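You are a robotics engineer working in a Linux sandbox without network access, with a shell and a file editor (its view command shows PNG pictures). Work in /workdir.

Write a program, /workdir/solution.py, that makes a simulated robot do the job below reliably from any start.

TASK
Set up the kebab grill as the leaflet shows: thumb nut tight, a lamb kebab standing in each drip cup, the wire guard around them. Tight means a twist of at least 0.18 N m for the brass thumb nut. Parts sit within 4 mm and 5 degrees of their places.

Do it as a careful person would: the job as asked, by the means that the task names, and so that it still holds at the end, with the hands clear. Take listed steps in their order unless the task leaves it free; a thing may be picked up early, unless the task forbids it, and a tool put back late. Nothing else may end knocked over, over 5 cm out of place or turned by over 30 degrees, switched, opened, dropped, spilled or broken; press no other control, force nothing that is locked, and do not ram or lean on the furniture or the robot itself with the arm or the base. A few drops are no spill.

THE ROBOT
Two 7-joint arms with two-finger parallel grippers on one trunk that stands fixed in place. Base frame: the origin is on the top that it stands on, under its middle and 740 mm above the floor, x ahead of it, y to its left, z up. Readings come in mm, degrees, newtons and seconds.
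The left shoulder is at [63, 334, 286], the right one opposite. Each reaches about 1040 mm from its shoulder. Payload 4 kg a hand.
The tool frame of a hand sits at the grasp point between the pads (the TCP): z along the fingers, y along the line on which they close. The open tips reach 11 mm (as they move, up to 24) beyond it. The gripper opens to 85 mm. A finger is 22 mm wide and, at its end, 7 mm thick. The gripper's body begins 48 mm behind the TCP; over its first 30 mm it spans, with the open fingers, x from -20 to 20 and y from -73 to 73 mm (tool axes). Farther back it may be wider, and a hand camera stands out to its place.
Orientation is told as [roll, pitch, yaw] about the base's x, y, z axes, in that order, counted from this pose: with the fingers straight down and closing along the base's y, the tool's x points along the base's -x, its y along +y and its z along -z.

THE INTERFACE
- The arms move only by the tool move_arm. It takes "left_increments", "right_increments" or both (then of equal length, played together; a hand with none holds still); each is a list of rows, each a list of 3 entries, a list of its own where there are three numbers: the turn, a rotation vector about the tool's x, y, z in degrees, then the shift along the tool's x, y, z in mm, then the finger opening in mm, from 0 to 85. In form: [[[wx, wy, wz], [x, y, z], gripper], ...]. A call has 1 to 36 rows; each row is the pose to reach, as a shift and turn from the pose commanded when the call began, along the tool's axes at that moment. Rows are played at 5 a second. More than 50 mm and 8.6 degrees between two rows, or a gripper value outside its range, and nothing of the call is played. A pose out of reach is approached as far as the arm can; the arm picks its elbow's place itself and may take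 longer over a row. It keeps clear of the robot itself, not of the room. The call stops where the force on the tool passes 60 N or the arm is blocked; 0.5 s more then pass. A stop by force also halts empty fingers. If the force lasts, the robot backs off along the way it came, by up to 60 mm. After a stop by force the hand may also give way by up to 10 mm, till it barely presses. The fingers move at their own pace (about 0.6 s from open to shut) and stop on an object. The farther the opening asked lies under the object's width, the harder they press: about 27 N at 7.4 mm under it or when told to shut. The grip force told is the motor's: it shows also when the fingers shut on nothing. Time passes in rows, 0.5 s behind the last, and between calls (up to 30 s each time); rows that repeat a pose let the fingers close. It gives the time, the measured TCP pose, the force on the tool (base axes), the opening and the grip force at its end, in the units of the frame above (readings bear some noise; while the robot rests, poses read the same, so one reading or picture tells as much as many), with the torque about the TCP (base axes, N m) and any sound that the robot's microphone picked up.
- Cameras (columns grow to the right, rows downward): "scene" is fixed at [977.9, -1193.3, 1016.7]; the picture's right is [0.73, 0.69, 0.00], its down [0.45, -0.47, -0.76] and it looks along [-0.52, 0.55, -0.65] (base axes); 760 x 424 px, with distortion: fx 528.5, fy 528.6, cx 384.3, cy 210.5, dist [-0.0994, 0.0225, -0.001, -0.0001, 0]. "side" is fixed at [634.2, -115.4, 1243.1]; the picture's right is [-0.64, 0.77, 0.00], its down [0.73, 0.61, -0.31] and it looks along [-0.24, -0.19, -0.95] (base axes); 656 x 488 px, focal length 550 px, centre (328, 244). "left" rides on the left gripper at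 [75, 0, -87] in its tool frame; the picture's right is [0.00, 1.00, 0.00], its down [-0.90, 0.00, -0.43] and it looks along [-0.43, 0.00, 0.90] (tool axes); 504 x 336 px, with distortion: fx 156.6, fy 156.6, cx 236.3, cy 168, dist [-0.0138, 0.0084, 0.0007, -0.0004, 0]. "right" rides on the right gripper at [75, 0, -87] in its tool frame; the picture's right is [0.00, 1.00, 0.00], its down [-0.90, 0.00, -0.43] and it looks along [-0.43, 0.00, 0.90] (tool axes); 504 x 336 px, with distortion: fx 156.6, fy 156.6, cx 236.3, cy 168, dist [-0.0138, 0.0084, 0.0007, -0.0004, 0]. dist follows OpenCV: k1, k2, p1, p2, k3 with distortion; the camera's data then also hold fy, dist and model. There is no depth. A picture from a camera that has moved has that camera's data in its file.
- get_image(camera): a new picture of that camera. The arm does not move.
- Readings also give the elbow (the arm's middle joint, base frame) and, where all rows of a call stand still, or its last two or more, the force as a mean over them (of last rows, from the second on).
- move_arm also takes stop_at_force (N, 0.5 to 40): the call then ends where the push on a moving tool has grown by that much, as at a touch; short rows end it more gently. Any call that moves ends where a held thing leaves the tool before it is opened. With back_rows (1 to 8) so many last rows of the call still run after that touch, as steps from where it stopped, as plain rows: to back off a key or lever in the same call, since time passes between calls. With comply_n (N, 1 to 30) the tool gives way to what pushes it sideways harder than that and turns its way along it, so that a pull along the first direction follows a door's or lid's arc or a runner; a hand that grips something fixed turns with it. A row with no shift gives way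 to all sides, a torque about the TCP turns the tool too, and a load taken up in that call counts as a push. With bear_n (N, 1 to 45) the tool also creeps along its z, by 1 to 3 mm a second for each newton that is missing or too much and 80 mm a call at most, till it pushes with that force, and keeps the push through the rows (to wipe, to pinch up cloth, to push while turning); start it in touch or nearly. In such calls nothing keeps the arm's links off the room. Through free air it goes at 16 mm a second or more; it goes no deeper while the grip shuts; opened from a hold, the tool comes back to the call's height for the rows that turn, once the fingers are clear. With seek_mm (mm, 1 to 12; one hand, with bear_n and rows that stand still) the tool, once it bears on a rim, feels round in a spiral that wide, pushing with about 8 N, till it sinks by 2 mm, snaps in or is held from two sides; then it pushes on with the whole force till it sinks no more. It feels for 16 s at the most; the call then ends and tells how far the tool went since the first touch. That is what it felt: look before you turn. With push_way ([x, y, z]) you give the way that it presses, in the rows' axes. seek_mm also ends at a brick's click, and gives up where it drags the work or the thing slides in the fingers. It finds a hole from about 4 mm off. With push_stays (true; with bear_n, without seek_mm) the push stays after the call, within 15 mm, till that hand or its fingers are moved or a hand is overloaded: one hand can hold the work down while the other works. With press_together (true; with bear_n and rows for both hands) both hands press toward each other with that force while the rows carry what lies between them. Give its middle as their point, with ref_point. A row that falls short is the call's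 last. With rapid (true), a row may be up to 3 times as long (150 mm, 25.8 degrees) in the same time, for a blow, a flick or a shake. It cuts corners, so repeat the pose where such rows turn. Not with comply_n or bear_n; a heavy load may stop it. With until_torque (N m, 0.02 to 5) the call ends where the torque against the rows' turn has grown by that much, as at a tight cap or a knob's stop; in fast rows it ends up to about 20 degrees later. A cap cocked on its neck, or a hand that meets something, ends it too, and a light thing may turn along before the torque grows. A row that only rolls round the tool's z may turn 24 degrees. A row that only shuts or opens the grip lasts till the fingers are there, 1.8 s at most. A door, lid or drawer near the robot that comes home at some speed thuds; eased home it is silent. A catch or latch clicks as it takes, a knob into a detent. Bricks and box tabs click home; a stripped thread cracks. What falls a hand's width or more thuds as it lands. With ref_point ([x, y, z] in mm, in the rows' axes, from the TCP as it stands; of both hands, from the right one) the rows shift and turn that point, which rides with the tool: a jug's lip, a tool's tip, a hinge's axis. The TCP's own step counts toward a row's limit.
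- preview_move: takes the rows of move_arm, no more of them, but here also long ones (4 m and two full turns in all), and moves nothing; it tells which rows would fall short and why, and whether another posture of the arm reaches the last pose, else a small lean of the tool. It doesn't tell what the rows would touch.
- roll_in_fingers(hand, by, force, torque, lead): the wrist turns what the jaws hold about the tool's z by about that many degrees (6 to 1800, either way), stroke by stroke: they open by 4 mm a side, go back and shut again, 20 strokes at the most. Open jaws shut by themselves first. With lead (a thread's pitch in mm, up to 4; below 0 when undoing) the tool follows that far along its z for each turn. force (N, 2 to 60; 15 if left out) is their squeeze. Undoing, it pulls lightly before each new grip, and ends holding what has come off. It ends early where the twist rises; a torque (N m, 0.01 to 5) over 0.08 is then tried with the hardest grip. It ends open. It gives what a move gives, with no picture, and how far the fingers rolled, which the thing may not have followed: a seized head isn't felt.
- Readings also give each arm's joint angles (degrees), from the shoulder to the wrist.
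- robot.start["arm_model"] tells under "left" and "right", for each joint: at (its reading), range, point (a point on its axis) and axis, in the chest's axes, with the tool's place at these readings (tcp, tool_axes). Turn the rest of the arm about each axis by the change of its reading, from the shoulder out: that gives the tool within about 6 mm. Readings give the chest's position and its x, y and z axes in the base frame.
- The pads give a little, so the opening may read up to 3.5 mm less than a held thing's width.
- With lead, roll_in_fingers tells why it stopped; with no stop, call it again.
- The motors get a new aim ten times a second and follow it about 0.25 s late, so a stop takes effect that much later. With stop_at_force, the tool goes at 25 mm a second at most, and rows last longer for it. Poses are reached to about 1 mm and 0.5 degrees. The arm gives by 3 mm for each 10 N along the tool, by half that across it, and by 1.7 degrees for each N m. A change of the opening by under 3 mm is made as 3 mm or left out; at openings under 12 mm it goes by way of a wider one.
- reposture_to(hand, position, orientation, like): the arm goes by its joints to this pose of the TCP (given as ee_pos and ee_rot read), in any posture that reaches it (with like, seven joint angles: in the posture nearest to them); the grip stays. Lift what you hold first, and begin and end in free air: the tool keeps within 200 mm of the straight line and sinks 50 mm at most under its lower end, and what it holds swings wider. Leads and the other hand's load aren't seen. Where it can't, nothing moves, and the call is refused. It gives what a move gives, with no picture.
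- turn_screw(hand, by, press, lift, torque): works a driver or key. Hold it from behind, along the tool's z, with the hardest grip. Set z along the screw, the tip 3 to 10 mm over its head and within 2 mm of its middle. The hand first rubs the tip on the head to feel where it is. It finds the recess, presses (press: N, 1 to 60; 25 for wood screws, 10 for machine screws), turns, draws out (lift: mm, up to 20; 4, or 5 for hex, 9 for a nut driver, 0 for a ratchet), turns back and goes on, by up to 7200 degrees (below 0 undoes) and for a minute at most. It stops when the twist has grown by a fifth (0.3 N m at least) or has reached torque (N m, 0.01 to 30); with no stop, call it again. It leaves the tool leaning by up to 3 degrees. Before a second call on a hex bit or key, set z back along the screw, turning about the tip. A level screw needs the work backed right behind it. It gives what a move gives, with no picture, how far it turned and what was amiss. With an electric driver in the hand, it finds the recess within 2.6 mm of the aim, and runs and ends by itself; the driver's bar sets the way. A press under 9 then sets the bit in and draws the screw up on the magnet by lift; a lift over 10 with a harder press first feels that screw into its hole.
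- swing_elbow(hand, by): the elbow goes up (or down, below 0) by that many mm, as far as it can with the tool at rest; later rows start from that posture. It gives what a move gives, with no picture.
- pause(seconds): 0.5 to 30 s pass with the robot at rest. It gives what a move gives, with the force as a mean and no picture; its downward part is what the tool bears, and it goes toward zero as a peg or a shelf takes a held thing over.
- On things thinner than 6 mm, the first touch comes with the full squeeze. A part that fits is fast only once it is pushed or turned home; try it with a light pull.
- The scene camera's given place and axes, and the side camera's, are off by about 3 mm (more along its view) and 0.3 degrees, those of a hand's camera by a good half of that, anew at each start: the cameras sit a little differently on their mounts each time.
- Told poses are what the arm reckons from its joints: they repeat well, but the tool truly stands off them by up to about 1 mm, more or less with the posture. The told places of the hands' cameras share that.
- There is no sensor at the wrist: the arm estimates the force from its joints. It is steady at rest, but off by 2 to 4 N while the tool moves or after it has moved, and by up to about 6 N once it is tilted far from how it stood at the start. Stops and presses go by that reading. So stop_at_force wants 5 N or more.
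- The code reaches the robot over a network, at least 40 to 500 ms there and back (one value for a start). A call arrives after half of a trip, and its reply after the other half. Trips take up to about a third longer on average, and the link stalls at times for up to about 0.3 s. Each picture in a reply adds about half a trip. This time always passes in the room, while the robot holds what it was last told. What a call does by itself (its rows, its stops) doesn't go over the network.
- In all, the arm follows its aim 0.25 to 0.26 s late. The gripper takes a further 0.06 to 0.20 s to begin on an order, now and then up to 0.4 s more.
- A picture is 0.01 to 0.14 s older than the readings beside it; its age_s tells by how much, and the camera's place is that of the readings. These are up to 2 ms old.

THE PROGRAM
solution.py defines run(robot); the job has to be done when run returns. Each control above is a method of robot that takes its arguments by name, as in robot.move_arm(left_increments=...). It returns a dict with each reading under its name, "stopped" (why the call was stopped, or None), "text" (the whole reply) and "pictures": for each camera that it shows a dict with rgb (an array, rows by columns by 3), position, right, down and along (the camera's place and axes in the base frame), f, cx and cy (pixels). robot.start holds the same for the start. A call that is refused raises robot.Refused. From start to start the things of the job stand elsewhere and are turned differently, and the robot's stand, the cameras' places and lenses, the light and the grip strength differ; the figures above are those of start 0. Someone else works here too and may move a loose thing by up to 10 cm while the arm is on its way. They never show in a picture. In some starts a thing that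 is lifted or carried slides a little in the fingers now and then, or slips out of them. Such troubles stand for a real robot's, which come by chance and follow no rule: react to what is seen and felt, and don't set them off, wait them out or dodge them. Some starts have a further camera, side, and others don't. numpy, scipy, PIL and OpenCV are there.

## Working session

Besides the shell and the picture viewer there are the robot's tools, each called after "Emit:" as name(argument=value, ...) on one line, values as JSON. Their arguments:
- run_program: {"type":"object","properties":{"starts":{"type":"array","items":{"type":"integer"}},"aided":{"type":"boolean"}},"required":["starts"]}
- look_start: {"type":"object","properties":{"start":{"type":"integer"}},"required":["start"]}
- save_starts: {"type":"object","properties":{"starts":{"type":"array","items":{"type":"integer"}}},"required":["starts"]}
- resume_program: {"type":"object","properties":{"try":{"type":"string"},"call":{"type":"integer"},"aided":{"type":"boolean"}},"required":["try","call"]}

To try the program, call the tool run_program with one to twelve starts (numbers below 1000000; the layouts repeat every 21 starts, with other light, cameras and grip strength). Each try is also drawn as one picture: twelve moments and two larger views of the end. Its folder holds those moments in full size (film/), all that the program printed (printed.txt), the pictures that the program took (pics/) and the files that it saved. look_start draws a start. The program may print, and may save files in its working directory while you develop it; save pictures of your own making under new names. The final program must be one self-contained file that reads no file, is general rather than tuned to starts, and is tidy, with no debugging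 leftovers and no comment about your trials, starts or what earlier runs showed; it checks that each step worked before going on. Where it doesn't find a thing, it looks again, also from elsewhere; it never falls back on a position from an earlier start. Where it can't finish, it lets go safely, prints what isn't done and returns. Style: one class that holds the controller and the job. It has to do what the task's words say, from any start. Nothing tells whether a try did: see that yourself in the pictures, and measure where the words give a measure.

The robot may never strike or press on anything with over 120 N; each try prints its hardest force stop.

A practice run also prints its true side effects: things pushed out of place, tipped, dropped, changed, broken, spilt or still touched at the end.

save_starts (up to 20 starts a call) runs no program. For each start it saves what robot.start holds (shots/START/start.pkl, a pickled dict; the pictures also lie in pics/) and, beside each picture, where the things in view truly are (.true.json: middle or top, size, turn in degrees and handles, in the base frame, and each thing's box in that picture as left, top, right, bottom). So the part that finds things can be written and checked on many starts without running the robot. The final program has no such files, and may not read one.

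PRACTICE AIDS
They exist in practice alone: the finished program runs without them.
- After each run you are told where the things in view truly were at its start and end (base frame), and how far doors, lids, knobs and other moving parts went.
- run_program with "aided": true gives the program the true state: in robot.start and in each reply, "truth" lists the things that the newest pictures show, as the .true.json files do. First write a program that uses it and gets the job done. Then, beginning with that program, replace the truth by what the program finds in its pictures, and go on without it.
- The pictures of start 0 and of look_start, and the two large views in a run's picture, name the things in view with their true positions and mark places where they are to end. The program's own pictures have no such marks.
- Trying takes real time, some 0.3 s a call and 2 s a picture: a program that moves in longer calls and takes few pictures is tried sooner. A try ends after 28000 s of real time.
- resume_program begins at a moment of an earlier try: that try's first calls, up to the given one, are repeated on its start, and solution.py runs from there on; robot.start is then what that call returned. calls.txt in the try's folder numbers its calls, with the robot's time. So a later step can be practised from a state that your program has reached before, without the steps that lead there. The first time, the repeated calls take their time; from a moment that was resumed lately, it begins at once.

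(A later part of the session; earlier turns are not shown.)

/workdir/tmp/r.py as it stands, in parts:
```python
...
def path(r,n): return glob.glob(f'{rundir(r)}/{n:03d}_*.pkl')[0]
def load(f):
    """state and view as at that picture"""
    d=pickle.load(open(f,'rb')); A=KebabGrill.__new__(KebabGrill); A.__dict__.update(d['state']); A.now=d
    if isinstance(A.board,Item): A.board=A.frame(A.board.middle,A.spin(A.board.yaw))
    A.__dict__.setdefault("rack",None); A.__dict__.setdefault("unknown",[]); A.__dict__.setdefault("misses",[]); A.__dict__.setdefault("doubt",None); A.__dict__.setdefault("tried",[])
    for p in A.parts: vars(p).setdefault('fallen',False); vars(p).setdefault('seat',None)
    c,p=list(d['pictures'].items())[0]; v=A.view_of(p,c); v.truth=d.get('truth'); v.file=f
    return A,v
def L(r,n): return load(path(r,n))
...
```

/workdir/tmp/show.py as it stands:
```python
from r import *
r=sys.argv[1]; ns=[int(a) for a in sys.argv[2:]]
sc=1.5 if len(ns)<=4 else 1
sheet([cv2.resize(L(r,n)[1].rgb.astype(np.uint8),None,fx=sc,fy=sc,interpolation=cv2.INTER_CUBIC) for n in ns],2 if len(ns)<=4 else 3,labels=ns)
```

```bash
cd /workdir; ls runs | tail -12; d=$(ls -d runs/035*19*); echo $d; ls $d | head -5; grep -vE 'track|anyhow|no way' $d/log.txt | cut -c1-190 | sed -n '60,175p'
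```

```text
032_start2
032_start3
032_start8
033_start13
033_start19
033_start5
034_start13
034_start19
034_start5
035_start13
035_start19
035_start5
runs/035_start19
001_find_grill.pkl
002_check_camera.pkl
003_check_camera.pkl
004_check_camera.pkl
005_check_camera.pkl
[802|97] examine [74] cup[ 325.  -520.5   38.9]/137 moved [-0.  -0.8  0. ] [59.]
[804|97] examine [74, 75] cup[ 324.9 -520.5   38.9]/137 moved [-0. -0.  0.] [59. 39.]
[812|97] take ok op 45.6 F [0.5, 0.0, -1.8] stop 
[829|97] -- set_down 75 cup[ 299.9 -770.     9.1]/35
[870|110] -- search [ 290.1 -770.    23. ] 82 fallen ['cup[ 307.9 -770.1    1.2]/3'] missing []
[870|111] == choose cup[ 307.9 -770.1    1.2]/3 seat 5 right score 12.7 lean 33>30 
[877|111] examine [83] cup[ 308.5 -769.4    0. ]/0 moved [ 0.6  0.8 -1.2] [101.]
[884|111] examine [83, 84] cup[ 308.6 -769.4    0. ]/0 moved [ 0.1 -0.1  0. ] [101.  88.]
[892|111] take ok op 12.3 F [-0.4, 0.1, -0.1] stop 
[899|111] hold 85 foot moved [-0.5 -0.3 -0.3] turned [0. 0. 0.] 46
[909|111] lower height 0.8 op 12.3 F [1.0, -1.2, 1.7] stop stopped in row 12 (right han 
[918|111] seated 86 cup[ 230.  -314.4   48. ]/0 [-0.3  0.8  0. ] [92.] 
[918|112] == choose cup[ 147.3 -693.9   -0.8]/3 seat 6 right score 11.8 lean 25>22 
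[922|112] examine [87] cup[ 148.9 -694.8    0. ]/0 moved [ 1.7 -0.9  0.8] [97.]
[926|112] examine [87, 88] cup[ 149.  -694.7    0. ]/0 moved [0.1 0.1 0. ] [97. 93.]
[940|112] !! take raised RuntimeError('the cup slipped out')
[943|112] -- unload 88 cup[ 148.7 -695.1   30.2]/0
[979|126] -- search [ 148.7 -695.1   47.2] 95 fallen ['cup[ 119.3 -698.2    1.4]/1'] missing []
[979|126] == choose cup[ 119.3 -698.2    1.4]/1 seat 6 right score 11.8 lean 21>22 
[985|127] examine [96] cup[ 119.2 -698.2    0. ]/0 moved [-0.1  0.  -1.4] [98.]
[987|127] examine [96, 97] cup[ 119.1 -698.     0. ]/0 moved [-0.2  0.1  0. ] [98. 93.]
[998|127] take ok op 13.5 F [-0.8, 0.0, -0.2] stop 
[1003|127] hold 98 foot moved [-0.2 -0.3 -0.1] turned [0. 0. 0.] 38
[1014|127] lower height 0.5 op 13.5 F [0.2, 1.4, 2.8] stop stopped in row 13 (right hand 
[1020|127] seated 99 cup[ 289.  -302.4   48. ]/0 [ 1.  -0.3  0. ] [91.] 
[1020|128] == choose cup[ 431.9 -698.9   -0.5]/4 seat 1 right score 11.8 lean 24>22 
[1025|128] examine [100] cup[ 431.5 -699.2    1.1]/5 moved [-0.3 -0.3  1.6] [101.]
[1028|128] examine [100, 101] cup[ 431.2 -699.2    0.9]/6 moved [-0.3  0.  -0.3] [101.  88.]
[1038|128] take ok op 12.0 F [0.0, 0.4, -1.4] stop 
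[1044|128] hold 102 foot moved [-0.2 -0.1 -0.1] turned [0. 0. 0.] 32
[1052|128] lower height -0.6 op 12.0 F [-1.8, -2.0, 3.7] stop stopped in row 12 (right ha 
[1058|129] seated 103 cup[ 287.9 -195.4   48. ]/0 [0.1 0.5 0. ] [94.] 
[1058|129] == choose cup[ 375.7 -500.7    8.3]/2 seat 0 right score 10.7 lean 13>15 
[1064|130] examine [104] cup[ 376.6 -501.    10. ]/0 moved [ 0.9 -0.3  1.7] [92.]
[1065|130] examine [104, 105] cup[ 376.6 -500.9   10. ]/0 moved [0.  0.1 0. ] [92. 89.]
[1073|130] take ok op 13.5 F [0.7, -0.4, 1.0] stop 
[1076|130] hold 106 foot moved [ 0.1 -0.2  0. ] turned [0. 0. 0.] 20
[1084|130] lower height -0.3 op 12.3 F [0.5, -0.3, 2.4] stop stopped in row 14 (right han 
[1091|130] seated 107 cup[ 314.3 -249.    48. ]/0 [ 0.9 -0.3  0. ] [91.] 
[1091|131] == choose cup[ 429.6 -337.4    0.1]/4 seat 2 left score 11.2 lean 42>46 
[1105|131] examine [108] cup[ 427.8 -339.     0. ]/0 moved [-1.8 -1.6 -0.1] [103.]
[1112|132] examine [108, 109] cup[ 427.9 -338.6    0. ]/0 moved [0.1 0.3 0. ] [102.  80.]
[1122|132] take ok op 12.3 F [-2.2, -0.1, -1.1] stop 
[1137|133] hold 110 foot moved [0.9 0.  0.5] turned [0. 0. 0.] 34
[1146|133] lower height -0.5 op 12.0 F [-1.9, -0.4, 1.5] stop stopped in row 14 (left han 
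[1154|134] seated 111 cup[ 229.5 -181.4   48. ]/0 [0.3 0.8 0. ] [94.] 
[1154|134] == choose cup[ 425.4 -596.8    7.2]/28 seat 4 right score 9.0 lean 28>54 
[1162|134] examine [112] cup[ 425.6 -598.4    7.1]/30 moved [ 0.2 -1.6 -0.1] [88.]
[1172|134] examine [112, 113] cup[ 425.4 -598.3    7.8]/30 moved [-0.2  0.1  0.7] [88. 30.]
[1182|134] take ok op 12.3 F [-0.2, -1.3, -0.9] stop 
[1190|135] hold 114 foot moved [ 0.6 -0.1  0.3] turned [0. 0. 0.] 34
[1202|136] lower height 0.3 op 12.0 F [1.7, 0.7, 1.4] stop stopped in row 13 (right hand 
[1216|136] seated 115 cup[ 181.9 -277.5   48. ]/0 [-0.8  0.3  0. ] [90.] 
[1216|136] == choose kebab[298.8 -24.5  10. ]/0 seat 4 left score 15.8 lean 15>15 
[1221|136] examine [116] kebab[299.3 -24.3  10. ]/0 moved [0.5 0.3 0. ] [62.]
[1223|136] examine [116, 117] kebab[298.8 -24.5  10. ]/0 moved [-0.5 -0.2  0. ] [61. 54.]
[1237|136] !! take raised RuntimeError('the kebab slipped out')
[1240|136] -- unload 117 kebab[298.3 -23.8  54.9]/0
[1252|138] seated 122 cup[ 229.2 -313.9   48. ]/0 [0.1 0.8 0. ] [92.] 
[1282|142] -- search [298.5 -23.8 144.9] 125 fallen ['kebab[291.   13.8  12.4]/90'] missing []
[1282|142] == choose kebab[291.   13.8  12.4]/90 seat 4 left score 7.7 lean 45>45 ODD w12
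[1287|143] examine [126] kebab[289.9  13.9  12.4]/90 moved [-1.1  0.   0. ] [73.]
[1295|143] examine [126, 127] kebab[289.9  14.4  12.4]/90 moved [-0.   0.6  0. ] [73. 15.]
[1306|143] take ok op 12.9 F [-2.1, 0.0, -1.0] stop 
[1319|144] hold 128 foot moved [4.7 0.  4.9] turned [0.  2.4 0. ] 11
[1330|145] lower height 23.0 op 12.3 F [-2.8, -0.6, 1.6] stop stopped in row 11 (left han !! HIGH
[1348|145] seek ['the left tool went since the first touch: [0.2, 0.0, -0.4]'] op 12.3 F [-3.9, -0.7, 10.1] stop 
[1349|145] lower height 21.3 op 12.3 F [-1.6, 0.2, 0.2] stop stopped in row 6 (left hand) !! HIGH
[1351|145] hold 129 foot moved [-0.3  0.   0.3] turned [ 0. -0.  0.] 7
[1360|146] lower height 22.1 op 12.3 F [-2.8, -0.5, 1.8] stop stopped in row 11 (left han !! HIGH
[1371|146] seek ['the left tool went since the first touch: [2.4, 3.5, -24.4]'] op 12.3 F [-2.7, -0.3, 1.0] stop stopped in row 3 (left hand): it sank and bears again, or is held from two si
[1373|146] lower height -2.7 op 12.3 F [-2.7, -0.5, 0.9] stop stopped in row 4 (left hand 
[1378|147] seated 130 kebab[ 182.8 -277.1   58. ]/4 [0. 0. 0.] [12.] 
[1378|147] == choose kebab[208.3 -83.   10. ]/0 seat 3 left score 15.6 lean 15>15 
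[1381|147] examine [131] kebab[208.1 -83.7  10. ]/0 moved [-0.2 -0.7  0. ] [63.]
[1383|147] examine [131, 132] kebab[208.1 -83.9  10. ]/0 moved [-0.  -0.3  0. ] [63. 67.]
[1394|147] tip 133 [-3.   4.5 25. ] foot moved [ 1.5 -0.  -0.4]
[1394|147] take ok op 12.9 F [-0.4, 0.2, -0.7] stop 
[1399|147] !! follow raised RuntimeError('the left hand was stopped on its way (let go)')
[1402|147] -- unload 133 kebab[ 202.6 -125.5   95.7]/8
[1416|149] seated 138 kebab[ 182.9 -277.4   58. ]/3 [0. 0. 0.] [22.] 
[1480|157] -- search [ 204.2 -113.8  184.9] 144 fallen ['kebab[ 193.1 -265.    57.5]/33'] missing []
[1480|175] == choose kebab[236.4 -24.2  10. ]/0 seat 3 left score 15.7 lean 15>15 
[1508|176] examine [145] kebab[241.2 -23.6  10. ]/0 moved [4.9 0.6 0. ] [54.]
[1510|176] examine [145, 146] kebab[241.4 -24.3  10. ]/0 moved [ 0.1 -0.7  0. ] [50. 64.]
[1521|176] tip 147 [ -2.5 -10.5  25. ] foot moved [10. -0. -3.]
[1521|176] take ok op 12.3 F [-2.1, 0.8, -0.6] stop 
[1528|176] hold 148 foot moved [0. 0. 0.] turned [0. 0. 0.] 12
[1540|177] lower height 0.1 op 12.3 F [-1.8, -0.4, 2.0] stop stopped in row 7 (left hand 
[1545|177] seated 149 kebab[ 183.3 -218.4   58. ]/0 [0. 0. 0.] [59.] 
[1545|196] == choose kebab[320.8 -81.   10. ]/0 seat 5 left score 15.0 lean 15>15 
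[1566|196] examine [150] kebab[319.5 -84.8  10. ]/0 moved [-1.3 -3.8  0. ] [58.]
[1573|196] examine [150, 151] kebab[318.9 -85.3  10. ]/0 moved [-0.6 -0.5  0. ] [57. 54.]
[1581|196] tip 152 [ 7.5  8.  25. ] foot moved [-11.   -0.    2.6]
[1581|196] take ok op 12.3 F [-0.5, -0.3, -1.4] stop 
[1581|199] !! bring raised RuntimeError('there is no clear way for the kebab')
[1596|199] -- set_down 152 kebab[329.3 -80.   10.3]/4
[1596|199] -- unload 152 kebab[329.3 -80.   10.3]/4
[1615|201] seated 158 kebab[ 182.8 -218.6   58. ]/0 [ 0.  0. -0.] [-15.] !! NOT SEATED
[1615|201] -- gone kebab[ 182.8 -218.6   58. ]/0 [1. 7.]
[1619|202] seated 159 cup[ 229.  -314.4   48. ]/0 [-0.2  0.7  0. ] [93.] 
[1621|202] seated 160 kebab[ 182.5 -277.3   58. ]/3 [0. 0. 0.] [12.] 
[1651|207] -- search [324.1 -82.6 100.1] 163 fallen ['kebab[ 193.1 -265.    57.5]/33', 'kebab[ 230.9 -114.7   12.3]/90'] missing []
[1651|221] == choose kebab[ 230.9 -114.7   12.3]/90 RELAY kebab[ 390.  -610.    23.5]/90 right score 12.1 lean 30>31 ODD w12
[1679|221] examine [164] kebab[ 230.8 -115.8   12.3]/90 moved [-0.1 -1.2  0. ] [72.]
[1683|222] examine [164, 165] kebab[ 231.  -113.8   12.3]/90 moved [0.2 2.1 0. ] [71. 25.]
[1694|222] take ok op 12.3 F [0.3, 0.8, 0.3] stop 
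[1708|222] -- set_down 165 kebab[ 390.5 -609.7   23. ]/90
[1726|224] seated 170 cup[ 229.9 -182.3   48. ]/0 [-0.   0.7  0. ] [94.] 
[1748|229] -- search [ 390.5 -519.7   22.6] 173 fallen ['kebab[ 193.1 -265.    57.5]/33', 'kebab[ 396.7 -609.5   21.3]/90'] missing []
[1748|229] == choose kebab[ 396.7 -609.5   21.3]/90 seat 3 left score 13.4 lean 53>38 ODD w12
[1760|229] examine [174] kebab[ 397.7 -608.6   21.3]/90 moved [0.9 0.9 0. ] [79.]
[1766|230] examine [174, 175] kebab[ 397.6 -608.3   21.3]/90 moved [-0.   0.3  0. ] [78. 64.]
[1777|230] take ok op 12.3 F [-2.0, -0.8, -0.3] stop 
[1785|230] hold 176 foot moved [-2.1  0.   4.2] turned [ 0.  -1.5 -0. ] 14
[1796|230] lower height 23.3 op 12.3 F [-2.9, -0.1, 1.1] stop stopped in row 10 (left han !! HIGH
```

```bash
cd /workdir; d=runs/035_start19; head -3 $d/calls.txt; awk '{ if ($0 ~ /15[2-8][0-9]\./) print }' $d/calls.txt | cut -c1-200 | head -80; cat $d/printed.txt | tail -30 | cut -c1-250; cd tmp; python show.py 035_start19 149 150 151 152
```

```text
1 1.3 s move_arm
2 2.6 s move_arm
3 7.3 s move_arm
671 1521.2 s move_arm
672 1521.5 s get_image
673 1525.0 s move_arm
674 1527.5 s move_arm
675 1527.8 s get_image
676 1528.9 s move_arm
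677 1529.8 s move_arm
678 1531.2 s move_arm
679 1532.1 s move_arm
680 1533.0 s move_arm
681 1537.8 s move_arm
682 1540.0 s move_arm
683 1541.5 s move_arm
684 1543.0 s move_arm
685 1544.6 s move_arm
686 1544.8 s get_image
687 1565.9 s move_arm
688 1566.2 s get_image
689 1569.7 s move_arm
690 1572.8 s move_arm
691 1573.0 s get_image
692 1575.4 s move_arm
693 1577.6 s move_arm
694 1579.3 s move_arm
695 1581.2 s move_arm
696 1581.4 s get_image
697 1585.9 s move_arm
698 1587.2 s move_arm
699 1589.2 s move_arm
DROP cup [ 287. -496.   61.] t 572
solution.py:1237: RuntimeWarning: divide by zero encountered in divide
  enter, leave = np.sort([(z - points[..., 2]) / rays[..., 2] for z in (low + .3, high - .3)], axis=0)
solution.py:1238: RuntimeWarning: invalid value encountered in multiply
  passing = points + np.clip(nearest, np.maximum(enter, 0), leave)[..., None] * rays
DROP cup [ 149. -695.   30.] t 936
DROP kebab [298. -24.  55.] t 1233
DROP kebab [ 203. -126.   96.] t 1396
DROP kebab [ 289. -194.  102.] t 2129
Not done: 2 kebab, 1 guard (no hand gets a grip on a kebab)
```

View /workdir/tmp/a.png

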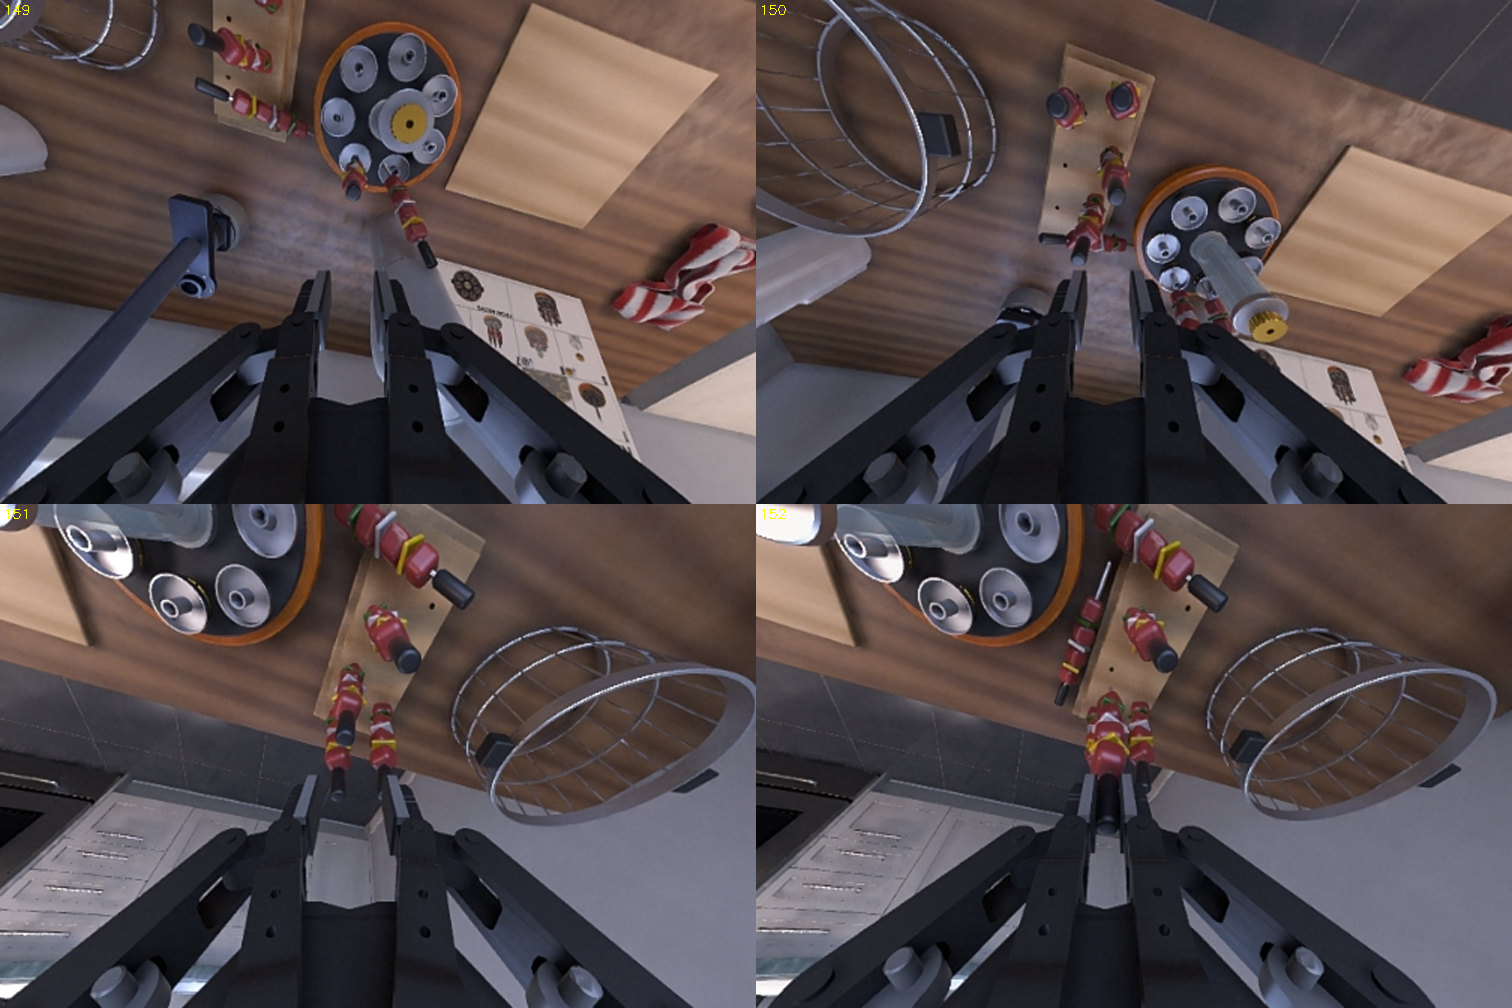

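```bash
cd /workdir/tmp; cat > t1.py <<'E'
from r import *
for n in [146,147,148,149,150,151,152,153,154,155,158]:
    A,v=L('035_start19',n)
    print(n,v.camera,round(A.now['time']),v.tool[:3,3],'z',v.tool[:3,2].round(2)*100,'x',v.tool[:3,0].round(2)*100, 'elbows',A.now['left_elbow'],A.now['right_elbow'], A.now['right_ee_pos'])
    for t in v.truth or []:
        if 'kebab' in json.dumps(t)[:60] and 'base' not in json.dumps(t)[:60]: print('   ',json.dumps({k:t[k] for k in t if 'box' not in k})[:200])
E
python t1.py
```

```text
146 left 1510 [243.  -25.6 249.6] z [ -9.  24. -97.] x [ 33. -91. -26.] elbows [122.0, 151.9, 662.0] [133.1, -400.0, 694.1] [197.3, -706.3, 409.5]
    {"name": "lamb kebab", "centre": [382.0, -78.0, 100.0], "size": [27.0, 27.0, 180.0], "yaw": 90.0, "tilt": 3, "foot_top_z": [9.0, 191.0]}
    {"name": "lamb kebab", "centre": [322.0, -84.0, 100.0], "size": [27.0, 27.0, 180.0], "yaw": 140.0, "tilt": 3, "foot_top_z": [9.0, 191.0]}
    {"name": "lamb kebab", "centre": [262.0, -78.0, 100.0], "size": [27.0, 27.0, 180.0], "yaw": -170.0, "tilt": 3, "foot_top_z": [9.0, 191.0]}
    {"name": "lamb kebab", "centre": [207.0, -93.0, 57.0], "size": [27.0, 27.0, 180.0], "yaw": -59.0, "tilt": 52, "foot_top_z": [-13.0, 127.0]}
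    {"name": "lamb kebab", "centre": [358.0, -32.0, 100.0], "size": [27.0, 27.0, 180.0], "yaw": -71.0, "tilt": 3, "foot_top_z": [9.0, 191.0]}
    {"name": "lamb kebab", "centre": [154.0, -295.0, 134.0], "size": [27.0, 27.0, 180.0], "yaw": 66.0, "tilt": 33, "foot_top_z": [49.0, 218.0]}
147 left 1521 [243.1 -26.1 259.4] z [ -9.  25. -97.] x [ 33. -91. -26.] elbows [125.0, 156.0, 663.0] [133.1, -400.0, 694.1] [197.3, -706.2, 409.5]
    {"name": "lamb kebab", "centre": [382.0, -77.0, 100.0], "size": [27.0, 27.0, 180.0], "yaw": 89.0, "tilt": 4, "foot_top_z": [9.0, 191.0]}
    {"name": "lamb kebab", "centre": [323.0, -83.0, 100.0], "size": [27.0, 27.0, 180.0], "yaw": 139.0, "tilt": 4, "foot_top_z": [9.0, 191.0]}
    {"name": "lamb kebab", "centre": [263.0, -75.0, 100.0], "size": [27.0, 27.0, 180.0], "yaw": -171.0, "tilt": 3, "foot_top_z": [9.0, 191.0]}
    {"name": "lamb kebab", "centre": [207.0, -92.0, 54.0], "size": [27.0, 27.0, 180.0], "yaw": -59.0, "tilt": 54, "foot_top_z": [-14.0, 121.0]}
    {"name": "lamb kebab", "centre": [360.0, -32.0, 100.0], "size": [27.0, 27.0, 180.0], "yaw": -72.0, "tilt": 4, "foot_top_z": [9.0, 191.0]}
    {"name": "lamb kebab", "centre": [154.0, -295.0, 134.0], "size": [27.0, 27.0, 180.0], "yaw": 66.0, "tilt": 33, "foot_top_z": [49.0, 218.0]}
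148 left 1528 [ 186.8 -216.4  277.3] z [-30. -11. -95.] x [ 89.  32. -32.] elbows [119.9, 82.8, 621.1] [133.1, -400.0, 694.1] [197.3, -706.2, 409.5]
    {"name": "lamb kebab", "centre": [382.0, -77.0, 100.0], "size": [27.0, 27.0, 180.0], "yaw": 89.0, "tilt": 4, "foot_top_z": [9.0, 191.0]}
    {"name": "lamb kebab", "centre": [323.0, -83.0, 100.0], "size": [27.0, 27.0, 180.0], "yaw": 139.0, "tilt": 4, "foot_top_z": [9.0, 191.0]}
    {"name": "lamb kebab", "centre": [263.0, -75.0, 100.0], "size": [27.0, 27.0, 180.0], "yaw": -171.0, "tilt": 3, "foot_top_z": [9.0, 191.0]}
    {"name": "lamb kebab", "centre": [207.0, -92.0, 54.0], "size": [27.0, 27.0, 180.0], "yaw": -59.0, "tilt": 54, "foot_top_z": [-14.0, 121.0]}
    {"name": "lamb kebab", "centre": [360.0, -32.0, 100.0], "size": [27.0, 27.0, 180.0], "yaw": -72.0, "tilt": 4, "foot_top_z": [9.0, 191.0]}
    {"name": "lamb kebab", "centre": [154.0, -296.0, 134.0], "size": [27.0, 27.0, 180.0], "yaw": 66.0, "tilt": 34, "foot_top_z": [49.0, 218.0]}
149 left 1545 [ 160.  -224.9  348.8] z [  -8.   -2. -100.] x [96. 26. -9.] elbows [81.0, 75.0, 620.1] [133.1, -400.0, 694.1] [197.2, -706.3, 409.5]
    {"name": "lamb kebab", "centre": [382.0, -77.0, 100.0], "size": [27.0, 27.0, 180.0], "yaw": 89.0, "tilt": 4, "foot_top_z": [9.0, 191.0]}
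    {"name": "lamb kebab", "centre": [323.0, -83.0, 100.0], "size": [27.0, 27.0, 180.0], "yaw": 139.0, "tilt": 4, "foot_top_z": [9.0, 191.0]}
    {"name": "lamb kebab", "centre": [263.0, -74.0, 100.0], "size": [27.0, 27.0, 180.0], "yaw": -171.0, "tilt": 4, "foot_top_z": [9.0, 191.0]}
    {"name": "lamb kebab", "centre": [207.0, -92.0, 54.0], "size": [27.0, 27.0, 180.0], "yaw": -59.0, "tilt": 54, "foot_top_z": [-14.0, 121.0]}
    {"name": "lamb kebab", "centre": [360.0, -31.0, 100.0], "size": [27.0, 27.0, 180.0], "yaw": -72.0, "tilt": 4, "foot_top_z": [9.0, 191.0]}
    {"name": "lamb kebab", "centre": [154.0, -296.0, 134.0], "size": [27.0, 27.0, 180.0], "yaw": 66.0, "tilt": 34, "foot_top_z": [49.0, 218.0]}
150 left 1566 [289.1 -89.6 273.3] z [  -8.   -2. -100.] x [96. 26. -9.] elbows [117.1, 148.1, 661.1] [133.1, -400.0, 694.1] [197.4, -706.2, 409.4]
    {"name": "lamb kebab", "centre": [382.0, -77.0, 100.0], "size": [27.0, 27.0, 180.0], "yaw": 89.0, "tilt": 4, "foot_top_z": [9.0, 191.0]}
    {"name": "lamb kebab", "centre": [323.0, -82.0, 100.0], "size": [27.0, 27.0, 180.0], "yaw": 140.0, "tilt": 4, "foot_top_z": [9.0, 191.0]}
    {"name": "lamb kebab", "centre": [263.0, -74.0, 100.0], "size": [27.0, 27.0, 180.0], "yaw": -171.0, "tilt": 4, "foot_top_z": [9.0, 191.0]}
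    {"name": "lamb kebab", "centre": [208.0, -93.0, 53.0], "size": [27.0, 27.0, 180.0], "yaw": -59.0, "tilt": 55, "foot_top_z": [-14.0, 121.0]}
    {"name": "lamb kebab", "centre": [361.0, -31.0, 100.0], "size": [27.0, 27.0, 180.0], "yaw": -72.0, "tilt": 4, "foot_top_z": [9.0, 191.0]}
    {"name": "lamb kebab", "centre": [154.0, -296.0, 133.0], "size": [27.0, 27.0, 180.0], "yaw": 66.0, "tilt": 34, "foot_top_z": [49.0, 218.0]}
151 left 1573 [318.3 -81.8 249.1] z [ 24.   9. -97.] x [-91. -32. -26.] elbows [150.9, 168.1, 662.8] [133.1, -400.0, 694.1] [197.3, -706.2, 409.5]
    {"name": "lamb kebab", "centre": [382.0, -77.0, 100.0], "size": [27.0, 27.0, 180.0], "yaw": 89.0, "tilt": 4, "foot_top_z": [9.0, 191.0]}
    {"name": "lamb kebab", "centre": [323.0, -82.0, 100.0], "size": [27.0, 27.0, 180.0], "yaw": 140.0, "tilt": 4, "foot_top_z": [9.0, 191.0]}
    {"name": "lamb kebab", "centre": [263.0, -74.0, 100.0], "size": [27.0, 27.0, 180.0], "yaw": -171.0, "tilt": 4, "foot_top_z": [9.0, 191.0]}
    {"name": "lamb kebab", "centre": [208.0, -93.0, 53.0], "size": [27.0, 27.0, 180.0], "yaw": -59.0, "tilt": 55, "foot_top_z": [-14.0, 120.0]}
    {"name": "lamb kebab", "centre": [361.0, -31.0, 100.0], "size": [27.0, 27.0, 180.0], "yaw": -72.0, "tilt": 4, "foot_top_z": [9.0, 191.0]}
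    {"name": "lamb kebab", "centre": [154.0, -296.0, 133.0], "size": [27.0, 27.0, 180.0], "yaw": 66.0, "tilt": 34, "foot_top_z": [49.0, 218.0]}
152 left 1581 [316.3 -86.2 259.6] z [ 24.   9. -97.] x [-91. -33. -26.] elbows [147.9, 167.2, 664.0] [133.1, -400.0, 694.1] [197.3, -706.2, 409.5]
    {"name": "lamb kebab", "centre": [382.0, -77.0, 100.0], "size": [27.0, 27.0, 180.0], "yaw": 89.0, "tilt": 4, "foot_top_z": [9.0, 191.0]}
    {"name": "lamb kebab", "centre": [323.0, -82.0, 175.0], "size": [27.0, 27.0, 180.0], "yaw": 140.0, "tilt": 3, "foot_top_z": [84.0, 266.0]}
    {"name": "lamb kebab", "centre": [263.0, -74.0, 100.0], "size": [27.0, 27.0, 180.0], "yaw": -171.0, "tilt": 4, "foot_top_z": [9.0, 191.0]}
    {"name": "lamb kebab", "centre": [208.0, -93.0, 53.0], "size": [27.0, 27.0, 180.0], "yaw": -59.0, "tilt": 55, "foot_top_z": [-14.0, 120.0]}
    {"name": "lamb kebab", "centre": [361.0, -31.0, 100.0], "size": [27.0, 27.0, 180.0], "yaw": -73.0, "tilt": 4, "foot_top_z": [9.0, 191.0]}
    {"name": "lamb kebab", "centre": [154.0, -297.0, 133.0], "size": [27.0, 27.0, 180.0], "yaw": 66.0, "tilt": 34, "foot_top_z": [49.0, 218.0]}
153 left 1598 [ 325.7 -157.7  251.9] z [-17.  -0. -99.] x [-99.  -1.  17.] elbows [252.1, 127.9, 601.1] [133.1, -400.0, 694.1] [197.3, -706.3, 409.5]
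    {"name": "lamb kebab", "centre": [383.0, -77.0, 100.0], "size": [27.0, 27.0, 180.0], "yaw": 89.0, "tilt": 4, "foot_top_z": [9.0, 191.0]}
    {"name": "lamb kebab", "centre": [323.0, -82.0, 100.0], "size": [27.0, 27.0, 180.0], "yaw": 141.0, "tilt": 3, "foot_top_z": [9.0, 191.0]}
    {"name": "lamb kebab", "centre": [263.0, -74.0, 100.0], "size": [27.0, 27.0, 180.0], "yaw": -171.0, "tilt": 4, "foot_top_z": [9.0, 191.0]}
    {"name": "lamb kebab", "centre": [208.0, -93.0, 53.0], "size": [27.0, 27.0, 180.0], "yaw": -59.0, "tilt": 55, "foot_top_z": [-14.0, 120.0]}
    {"name": "lamb kebab", "centre": [361.0, -31.0, 100.0], "size": [27.0, 27.0, 180.0], "yaw": -73.0, "tilt": 4, "foot_top_z": [9.0, 191.0]}
    {"name": "lamb kebab", "centre": [154.0, -297.0, 133.0], "size": [27.0, 27.0, 180.0], "yaw": 67.0, "tilt": 34, "foot_top_z": [49.0, 217.0]}
154 left 1600 [ 420.7 -157.2  269.6] z [   9.   -0. -100.] x [-100.   -1.   -9.] elbows [244.8, 120.0, 600.0] [133.1, -400.0, 694.1] [197.4, -706.2, 409.5]
    {"name": "lamb kebab", "centre": [383.0, -77.0, 100.0], "size": [27.0, 27.0, 180.0], "yaw": 89.0, "tilt": 4, "foot_top_z": [9.0, 191.0]}
    {"name": "lamb kebab", "centre": [323.0, -82.0, 100.0], "size": [27.0, 27.0, 180.0], "yaw": 141.0, "tilt": 3, "foot_top_z": [9.0, 191.0]}
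    {"name": "lamb kebab", "centre": [263.0, -74.0, 100.0], "size": [27.0, 27.0, 180.0], "yaw": -171.0, "tilt": 4, "foot_top_z": [9.0, 191.0]}
    {"name": "lamb kebab", "centre": [208.0, -93.0, 53.0], "size": [27.0, 27.0, 180.0], "yaw": -59.0, "tilt": 55, "foot_top_z": [-14.0, 120.0]}
    {"name": "lamb kebab", "centre": [361.0, -31.0, 100.0], "size": [27.0, 27.0, 180.0], "yaw": -73.0, "tilt": 4, "foot_top_z": [9.0, 191.0]}
    {"name": "lamb kebab", "centre": [154.0, -297.0, 133.0], "size": [27.0, 27.0, 180.0], "yaw": 67.0, "tilt": 34, "foot_top_z": [49.0, 217.0]}
155 left 1607 [321.8  -7.4 251.4] z [ 18.  -0. -98.] x [98.  1. 18.] elbows [89.0, 216.0, 689.8] [133.1, -400.0, 694.1] [197.3, -706.2, 409.4]
    {"name": "lamb kebab", "centre": [383.0, -77.0, 100.0], "size": [27.0, 27.0, 180.0], "yaw": 89.0, "tilt": 4, "foot_top_z": [9.0, 191.0]}
    {"name": "lamb kebab", "centre": [323.0, -82.0, 100.0], "size": [27.0, 27.0, 180.0], "yaw": 141.0, "tilt": 3, "foot_top_z": [9.0, 191.0]}
    {"name": "lamb kebab", "centre": [263.0, -74.0, 100.0], "size": [27.0, 27.0, 180.0], "yaw": -171.0, "tilt": 4, "foot_top_z": [9.0, 191.0]}
    {"name": "lamb kebab", "centre": [208.0, -93.0, 53.0], "size": [27.0, 27.0, 180.0], "yaw": -59.0, "tilt": 55, "foot_top_z": [-14.0, 120.0]}
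    {"name": "lamb kebab", "centre": [361.0, -31.0, 100.0], "size": [27.0, 27.0, 180.0], "yaw": -73.0, "tilt": 4, "foot_top_z": [9.0, 191.0]}
    {"name": "lamb kebab", "centre": [154.0, -297.0, 133.0], "size": [27.0, 27.0, 180.0], "yaw": 67.0, "tilt": 34, "foot_top_z": [49.0, 217.0]}
158 left 1615 [ 116.6 -181.4  322.6] z [ 37. -21. -90.] x [ 78. -45.  43.] elbows [15.0, 188.8, 679.9] [133.1, -400.0, 694.1] [197.3, -706.2, 409.4]
    {"name": "lamb kebab", "centre": [383.0, -77.0, 100.0], "size": [27.0, 27.0, 180.0], "yaw": 89.0, "tilt": 4, "foot_top_z": [9.0, 191.0]}
    {"name": "lamb kebab", "centre": [323.0, -82.0, 100.0], "size": [27.0, 27.0, 180.0], "yaw": 141.0, "tilt": 3, "foot_top_z": [9.0, 191.0]}
    {"name": "lamb kebab", "centre": [263.0, -74.0, 100.0], "size": [27.0, 27.0, 180.0], "yaw": -171.0, "tilt": 4, "foot_top_z": [9.0, 191.0]}
    {"name": "lamb kebab", "centre": [208.0, -93.0, 53.0], "size": [27.0, 27.0, 180.0], "yaw": -59.0, "tilt": 55, "foot_top_z": [-14.0, 120.0]}
    {"name": "lamb kebab", "centre": [361.0, -31.0, 100.0], "size": [27.0, 27.0, 180.0], "yaw": -73.0, "tilt": 4, "foot_top_z": [9.0, 191.0]}
    {"name": "lamb kebab", "centre": [154.0, -298.0, 133.0], "size": [27.0, 27.0, 180.0], "yaw": 67.0, "tilt": 34, "foot_top_z": [49.0, 217.0]}
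```

```bash
cd /workdir; for s in 5 13 19; do echo == $s; grep -E 'gone|seated [0-9]+ kebab|choose kebab' runs/035_start$s/log.txt | cut -c1-130; done
```

```text
== 5
[1091|60] == choose kebab[208.6 164.6  10. ]/0 seat 2 left score 15.8 lean 15>15 
[1128|62] == choose kebab[298.4 225.4  10. ]/0 seat 2 left score 15.9 lean 15>15 
[1166|64] == choose kebab[209.2 165.6  10. ]/0 seat 2 left score 15.8 lean 15>15 
[1203|65] seated 110 kebab[229.7  68.2  58. ]/1 [0. 0. 0.] [44.] 
[1203|65] == choose kebab[235.9 225.4  10. ]/0 seat 5 left score 16.0 lean 15>15 
[1240|67] seated 115 kebab[229.5 -65.8  58. ]/1 [0. 0. 0.] [41.] 
[1240|67] == choose kebab[358.1 217.5  10. ]/0 seat 3 left score 15.8 lean 15>15 
[1282|69] seated 120 kebab[184.   31.6  58. ]/1 [0. 0. 0.] [72.] 
[1282|69] == choose kebab[302.  227.8  10. ]/0 seat 4 left score 15.9 lean 15>15 
[1342|82] == choose kebab[293.7 220.8  43.6]/102 RELAY kebab[ 190.  -170.    23.5]/90 left score 0.5 lean 14>15 ODD w27
[1410|86] seated 136 kebab[229.9 -65.8  58. ]/2 [0. 0. 0.] [45.] 
[1439|102] == choose kebab[291.9 219.   44.3]/102 RELAY kebab[ 190.  -170.    23.5]/90 left score 0.8 lean 15>0 ODD w27
[1509|105] seated 149 kebab[230.4  68.1  58. ]/1 [0. 0. 0.] [61.] 
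[1526|113] == choose kebab[ 190.1 -168.3   22.1]/91 seat 4 right score 7.3 lean 53>38 ODD w12
[1606|115] seated 157 kebab[183.9 -29.2  58. ]/2 [0. 0. 0.] [55.] 
[1606|115] == choose kebab[380.  172.5  10. ]/0 seat 1 left score 16.1 lean 15>15 
[1645|115] seated 162 kebab[288.1  53.5  58. ]/1 [0. 0. 0.] [29.] 
[1645|116] == choose kebab[260.2 172.5  10. ]/0 seat 6 left score 16.0 lean 15>15 
[1685|117] seated 167 kebab[286.  -52.2  58. ]/3 [0. 0. 0.] [23.] 
[1685|117] == choose kebab[320.5 166.8  10. ]/0 seat 0 left score 15.9 lean 15>15 
[1728|118] seated 172 kebab[312.9   0.6  58. ]/2 [0. 0. 0.] [52.] 
== 13
== 19
[1216|136] == choose kebab[298.8 -24.5  10. ]/0 seat 4 left score 15.8 lean 15>15 
[1282|142] == choose kebab[291.   13.8  12.4]/90 seat 4 left score 7.7 lean 45>45 ODD w12
[1378|147] seated 130 kebab[ 182.8 -277.1   58. ]/4 [0. 0. 0.] [12.] 
[1378|147] == choose kebab[208.3 -83.   10. ]/0 seat 3 left score 15.6 lean 15>15 
[1416|149] seated 138 kebab[ 182.9 -277.4   58. ]/3 [0. 0. 0.] [22.] 
[1480|175] == choose kebab[236.4 -24.2  10. ]/0 seat 3 left score 15.7 lean 15>15 
[1545|177] seated 149 kebab[ 183.3 -218.4   58. ]/0 [0. 0. 0.] [59.] 
[1545|196] == choose kebab[320.8 -81.   10. ]/0 seat 5 left score 15.0 lean 15>15 
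[1615|201] seated 158 kebab[ 182.8 -218.6   58. ]/0 [ 0.  0. -0.] [-15.] !! NOT SEATED
[1615|201] -- gone kebab[ 182.8 -218.6   58. ]/0 [1. 7.]
[1621|202] seated 160 kebab[ 182.5 -277.3   58. ]/3 [0. 0. 0.] [12.] 
[1651|221] == choose kebab[ 230.9 -114.7   12.3]/90 RELAY kebab[ 390.  -610.    23.5]/90 right score 12.1 lean 30>31 ODD w12
[1748|229] == choose kebab[ 396.7 -609.5   21.3]/90 seat 3 left score 13.4 lean 53>38 ODD w12
[1837|231] seated 178 kebab[ 183.2 -219.1   58. ]/3 [0. 0. 0.] [64.] 
[1837|248] == choose kebab[358.2 -32.2  10. ]/0 seat 5 left score 15.1 lean 15>15 
[1901|252] seated 187 kebab[ 183.1 -277.8   58. ]/1 [0. 0. 0.] [3.] 
[1904|253] -- gone kebab[ 193.1 -265.    57.5]/33 [ 8. -1.]
[1969|261] == choose kebab[ 187.5 -164.3    3.3]/56 seat 5 left score 11.1 lean 26>30 ODD w12
[2018|263] seated 198 kebab[ 229.6 -314.1   58. ]/2 [0. 0. 0.] [54.] 
[2018|263] == choose kebab[363.5 -33.9  10. ]/0 seat 2 left score 15.4 lean 15>15 
[2059|264] seated 203 kebab[ 230.  -181.5   58. ]/2 [0. 0. 0.] [46.] 
[2059|264] == choose kebab[318.9 -84.   10. ]/0 seat 6 left score 15.2 lean 15>15 
[2105|266] seated 208 kebab[ 289.5 -301.2   58. ]/1 [0. 0. 0.] [57.] 
[2105|266] == choose kebab[379.9 -76.4  10. ]/0 seat 1 left score 16.2 lean 15>15 
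[2163|268] seated 217 kebab[ 182.8 -278.8   58. ]/1 [0. 0. 0.] [3.] !! NOT SEATED
[2163|268] -- gone kebab[ 182.8 -278.8   58. ]/1 [-5.  6.]
[2166|269] seated 218 kebab[ 183.6 -219.6   58. ]/3 [0. 0. 0.] [50.] 
[2217|275] == choose kebab[ 135.2 -275.5   13. ]/90 seat 1 right score -2.2 lean 45>45 ODD w12
[2284|279] seated 229 kebab[ 287.  -195.4   50.5]/1 [-1.1  0.  -7.5] [-11.] !! NOT SEATED
[2307|281] seated 235 kebab[ 183.2 -219.5   58. ]/3 [0. 0. 0.] [18.] !! NOT SEATED
[2307|281] -- gone kebab[ 183.2 -219.5   58. ]/3 [ 5. -2.]
[2353|299] == choose kebab[ 501.1 -114.2   12.2]/90 RELAY kebab[ 390.  -610.    23.5]/90 right score 4.5 lean 38>38 ODD w12
[2506|314] == choose kebab[ 390.  -606.2   23.7]/91 seat 4 left score 12.7 lean 53>38 ODD w12
[2572|317] seated 265 kebab[ 180.9 -278.4   58. ]/1 [0. 0. 0.] [32.] 
[2572|317] == choose kebab[260.7 -75.9  10. ]/0 seat 3 left score 16.0 lean 15>15 
[2614|319] seated 270 kebab[ 183.6 -218.3   58. ]/2 [0. 0. 0.] [35.] 
[2614|319] == choose kebab[ 199.6 -146.7   10. ]/0 seat 1 right score 15.7 lean 15>15 
[2651|321] seated 276 kebab[ 183.4 -217.3   58. ]/2 [0. 0. 0.] [39.] 
[2701|341] == choose kebab[  82.  -212.2   13.2]/90 RELAY kebab[ -30.6 -233.6   13.5]/90 left score -8.1 lean 4>0 ODD w27
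[2833|356] == choose kebab[ -32.6 -236.4   11.7]/90 seat 1 left score 7.9 lean 45>45 ODD w12
[2880|361] seated 304 kebab[ 228.9 -313.1   58. ]/3 [0. 0. 0.] [54.] 
[2921|368] == choose kebab[ -33.9 -235.2   11.7]/90 seat 1 left score -3.7 lean 30>60 ODD w12
[2974|370] seated 311 kebab[ 288.3 -196.7   58. ]/2 [0. 0. 0.] [36.] 
[3027|393] seated 317 kebab[ 182.1 -218.5   58. ]/2 [0. 0. 0.] [3.] !! NOT SEATED
[3027|393] -- gone kebab[ 182.1 -218.5   58. ]/2 [-23.  -6.  -5.]
[3051|394] seated 320 kebab[ 288.6 -196.8   58. ]/2 [0. 0. 0.] [6.] !! NOT SEATED
[3051|395] -- gone kebab[ 288.6 -196.8   58. ]/2 [0. 2.]
[3117|407] == choose kebab[ 318.4 -160.3   12.5]/90 seat 3 left score 4.9 lean 37>53 ODD w12
[3174|410] seated 333 kebab[ 180.  -217.9   58. ]/2 [0. 0. 0.] [14.] 
[3223|427] -- gone cup[ 289.8 -196.7   48. ]/0 [19. 13.]
[3229|428] seated 341 kebab[ 182.3 -217.4   58. ]/1 [0. 0. 0.] [25.] 
[3431|477] seated 363 kebab[ 182.2 -217.5   58. ]/1 [0. 0. 0.] [28.] 
[3577|511] seated 378 kebab[ 182.3 -217.7   58. ]/1 [0. 0. 0.] [27.] 
[3717|546] seated 393 kebab[ 182.  -217.6   58. ]/1 [0. 0. 0.] [28.] 
[3858|580] seated 408 kebab[ 182.4 -217.8   58. ]/2 [0. 0. 0.] [31.] 
[3991|610] seated 423 kebab[ 181.7 -217.5   58. ]/2 [0. 0. 0.] [28.] 
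[4122|641] seated 438 kebab[ 182.2 -217.3   58. ]/1 [0. 0. 0.] [29.] 
```

```bash
cd /workdir/tmp; cat > t1.py <<'E'
from r import *
import os
prev=None
for n in range(176,345):
    try: f=path('035_start19',n)
    except: continue
    d=pickle.load(open(f,'rb'))
    ks=[t for t in d.get('truth') or [] if t['name']=='lamb kebab']
    near=[(t['centre'],t['tilt']) for t in ks if np.hypot(t['centre'][0]-183,t['centre'][1]+218)<25]
    key=bool(near)
    line=f"{n} {os.path.basename(f)} t{d['time']:.0f} {list(d['pictures'])[0]} L{d['left_ee_pos']} {d['left_ee_rot']} R{d['right_ee_pos']} {near} n={len(ks)}"
    if key!=prev:
        if prev is not None: print(last); print('    ',[(t['centre'],t['tilt']) for t in lastk])
        print(line); print('    ',[(t['centre'],t['tilt']) for t in ks]); print()
    prev=key; last=line; lastk=ks
E
python t1.py
```

```text
176 176_insert_kebab.pkl t1785 left L[196.7, -211.2, 280.2] [0.3, -37.5, -149.9] R[197.0, -705.4, 409.7] [] n=6
     [([383.0, -77.0, 100.0], 4), ([323.0, -82.0, 100.0], 4), ([263.0, -74.0, 100.0], 4), ([209.0, -93.0, 52.0], 55), ([361.0, -31.0, 100.0], 4), ([120.0, -365.0, 12.0], 90)]

268 268_find_tip_kebab.pkl t2590 left L[259.5, -64.8, 259.3] [0.1, -15.1, -179.9] R[196.9, -705.1, 409.8] [] n=6
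     [([120.0, -261.0, 34.0], 108), ([286.0, -305.0, 148.0], 1), ([261.0, -65.0, 175.0], 2), ([234.0, -312.0, 148.0], 4), ([224.0, -183.0, 148.0], 4), ([181.0, -283.0, 148.0], 4)]
269 269_insert_kebab.pkl t2596 left L[183.3, -218.6, 277.6] [-0.1, -17.1, -158.9] R[196.9, -705.1, 409.7] [([181.0, -219.0, 193.0], 0)] n=6
     [([120.0, -261.0, 34.0], 108), ([286.0, -305.0, 148.0], 1), ([181.0, -219.0, 193.0], 0), ([234.0, -312.0, 148.0], 4), ([224.0, -183.0, 148.0], 4), ([181.0, -283.0, 148.0], 4)]

269 269_insert_kebab.pkl t2596 left L[183.3, -218.6, 277.6] [-0.1, -17.1, -158.9] R[196.9, -705.1, 409.7] [([181.0, -219.0, 193.0], 0)] n=6
     [([120.0, -261.0, 34.0], 108), ([286.0, -305.0, 148.0], 1), ([181.0, -219.0, 193.0], 0), ([234.0, -312.0, 148.0], 4), ([224.0, -183.0, 148.0], 4), ([181.0, -283.0, 148.0], 4)]
270 270_seated_kebab.pkl t2614 left L[161.4, -222.9, 349.2] [-0.1, -4.9, -164.8] R[196.8, -705.1, 409.8] [] n=6
     [([121.0, -262.0, 12.0], 90), ([286.0, -305.0, 148.0], 1), ([75.0, -254.0, 29.0], 105), ([234.0, -312.0, 148.0], 4), ([224.0, -183.0, 148.0], 4), ([181.0, -283.0, 148.0], 4)]
```

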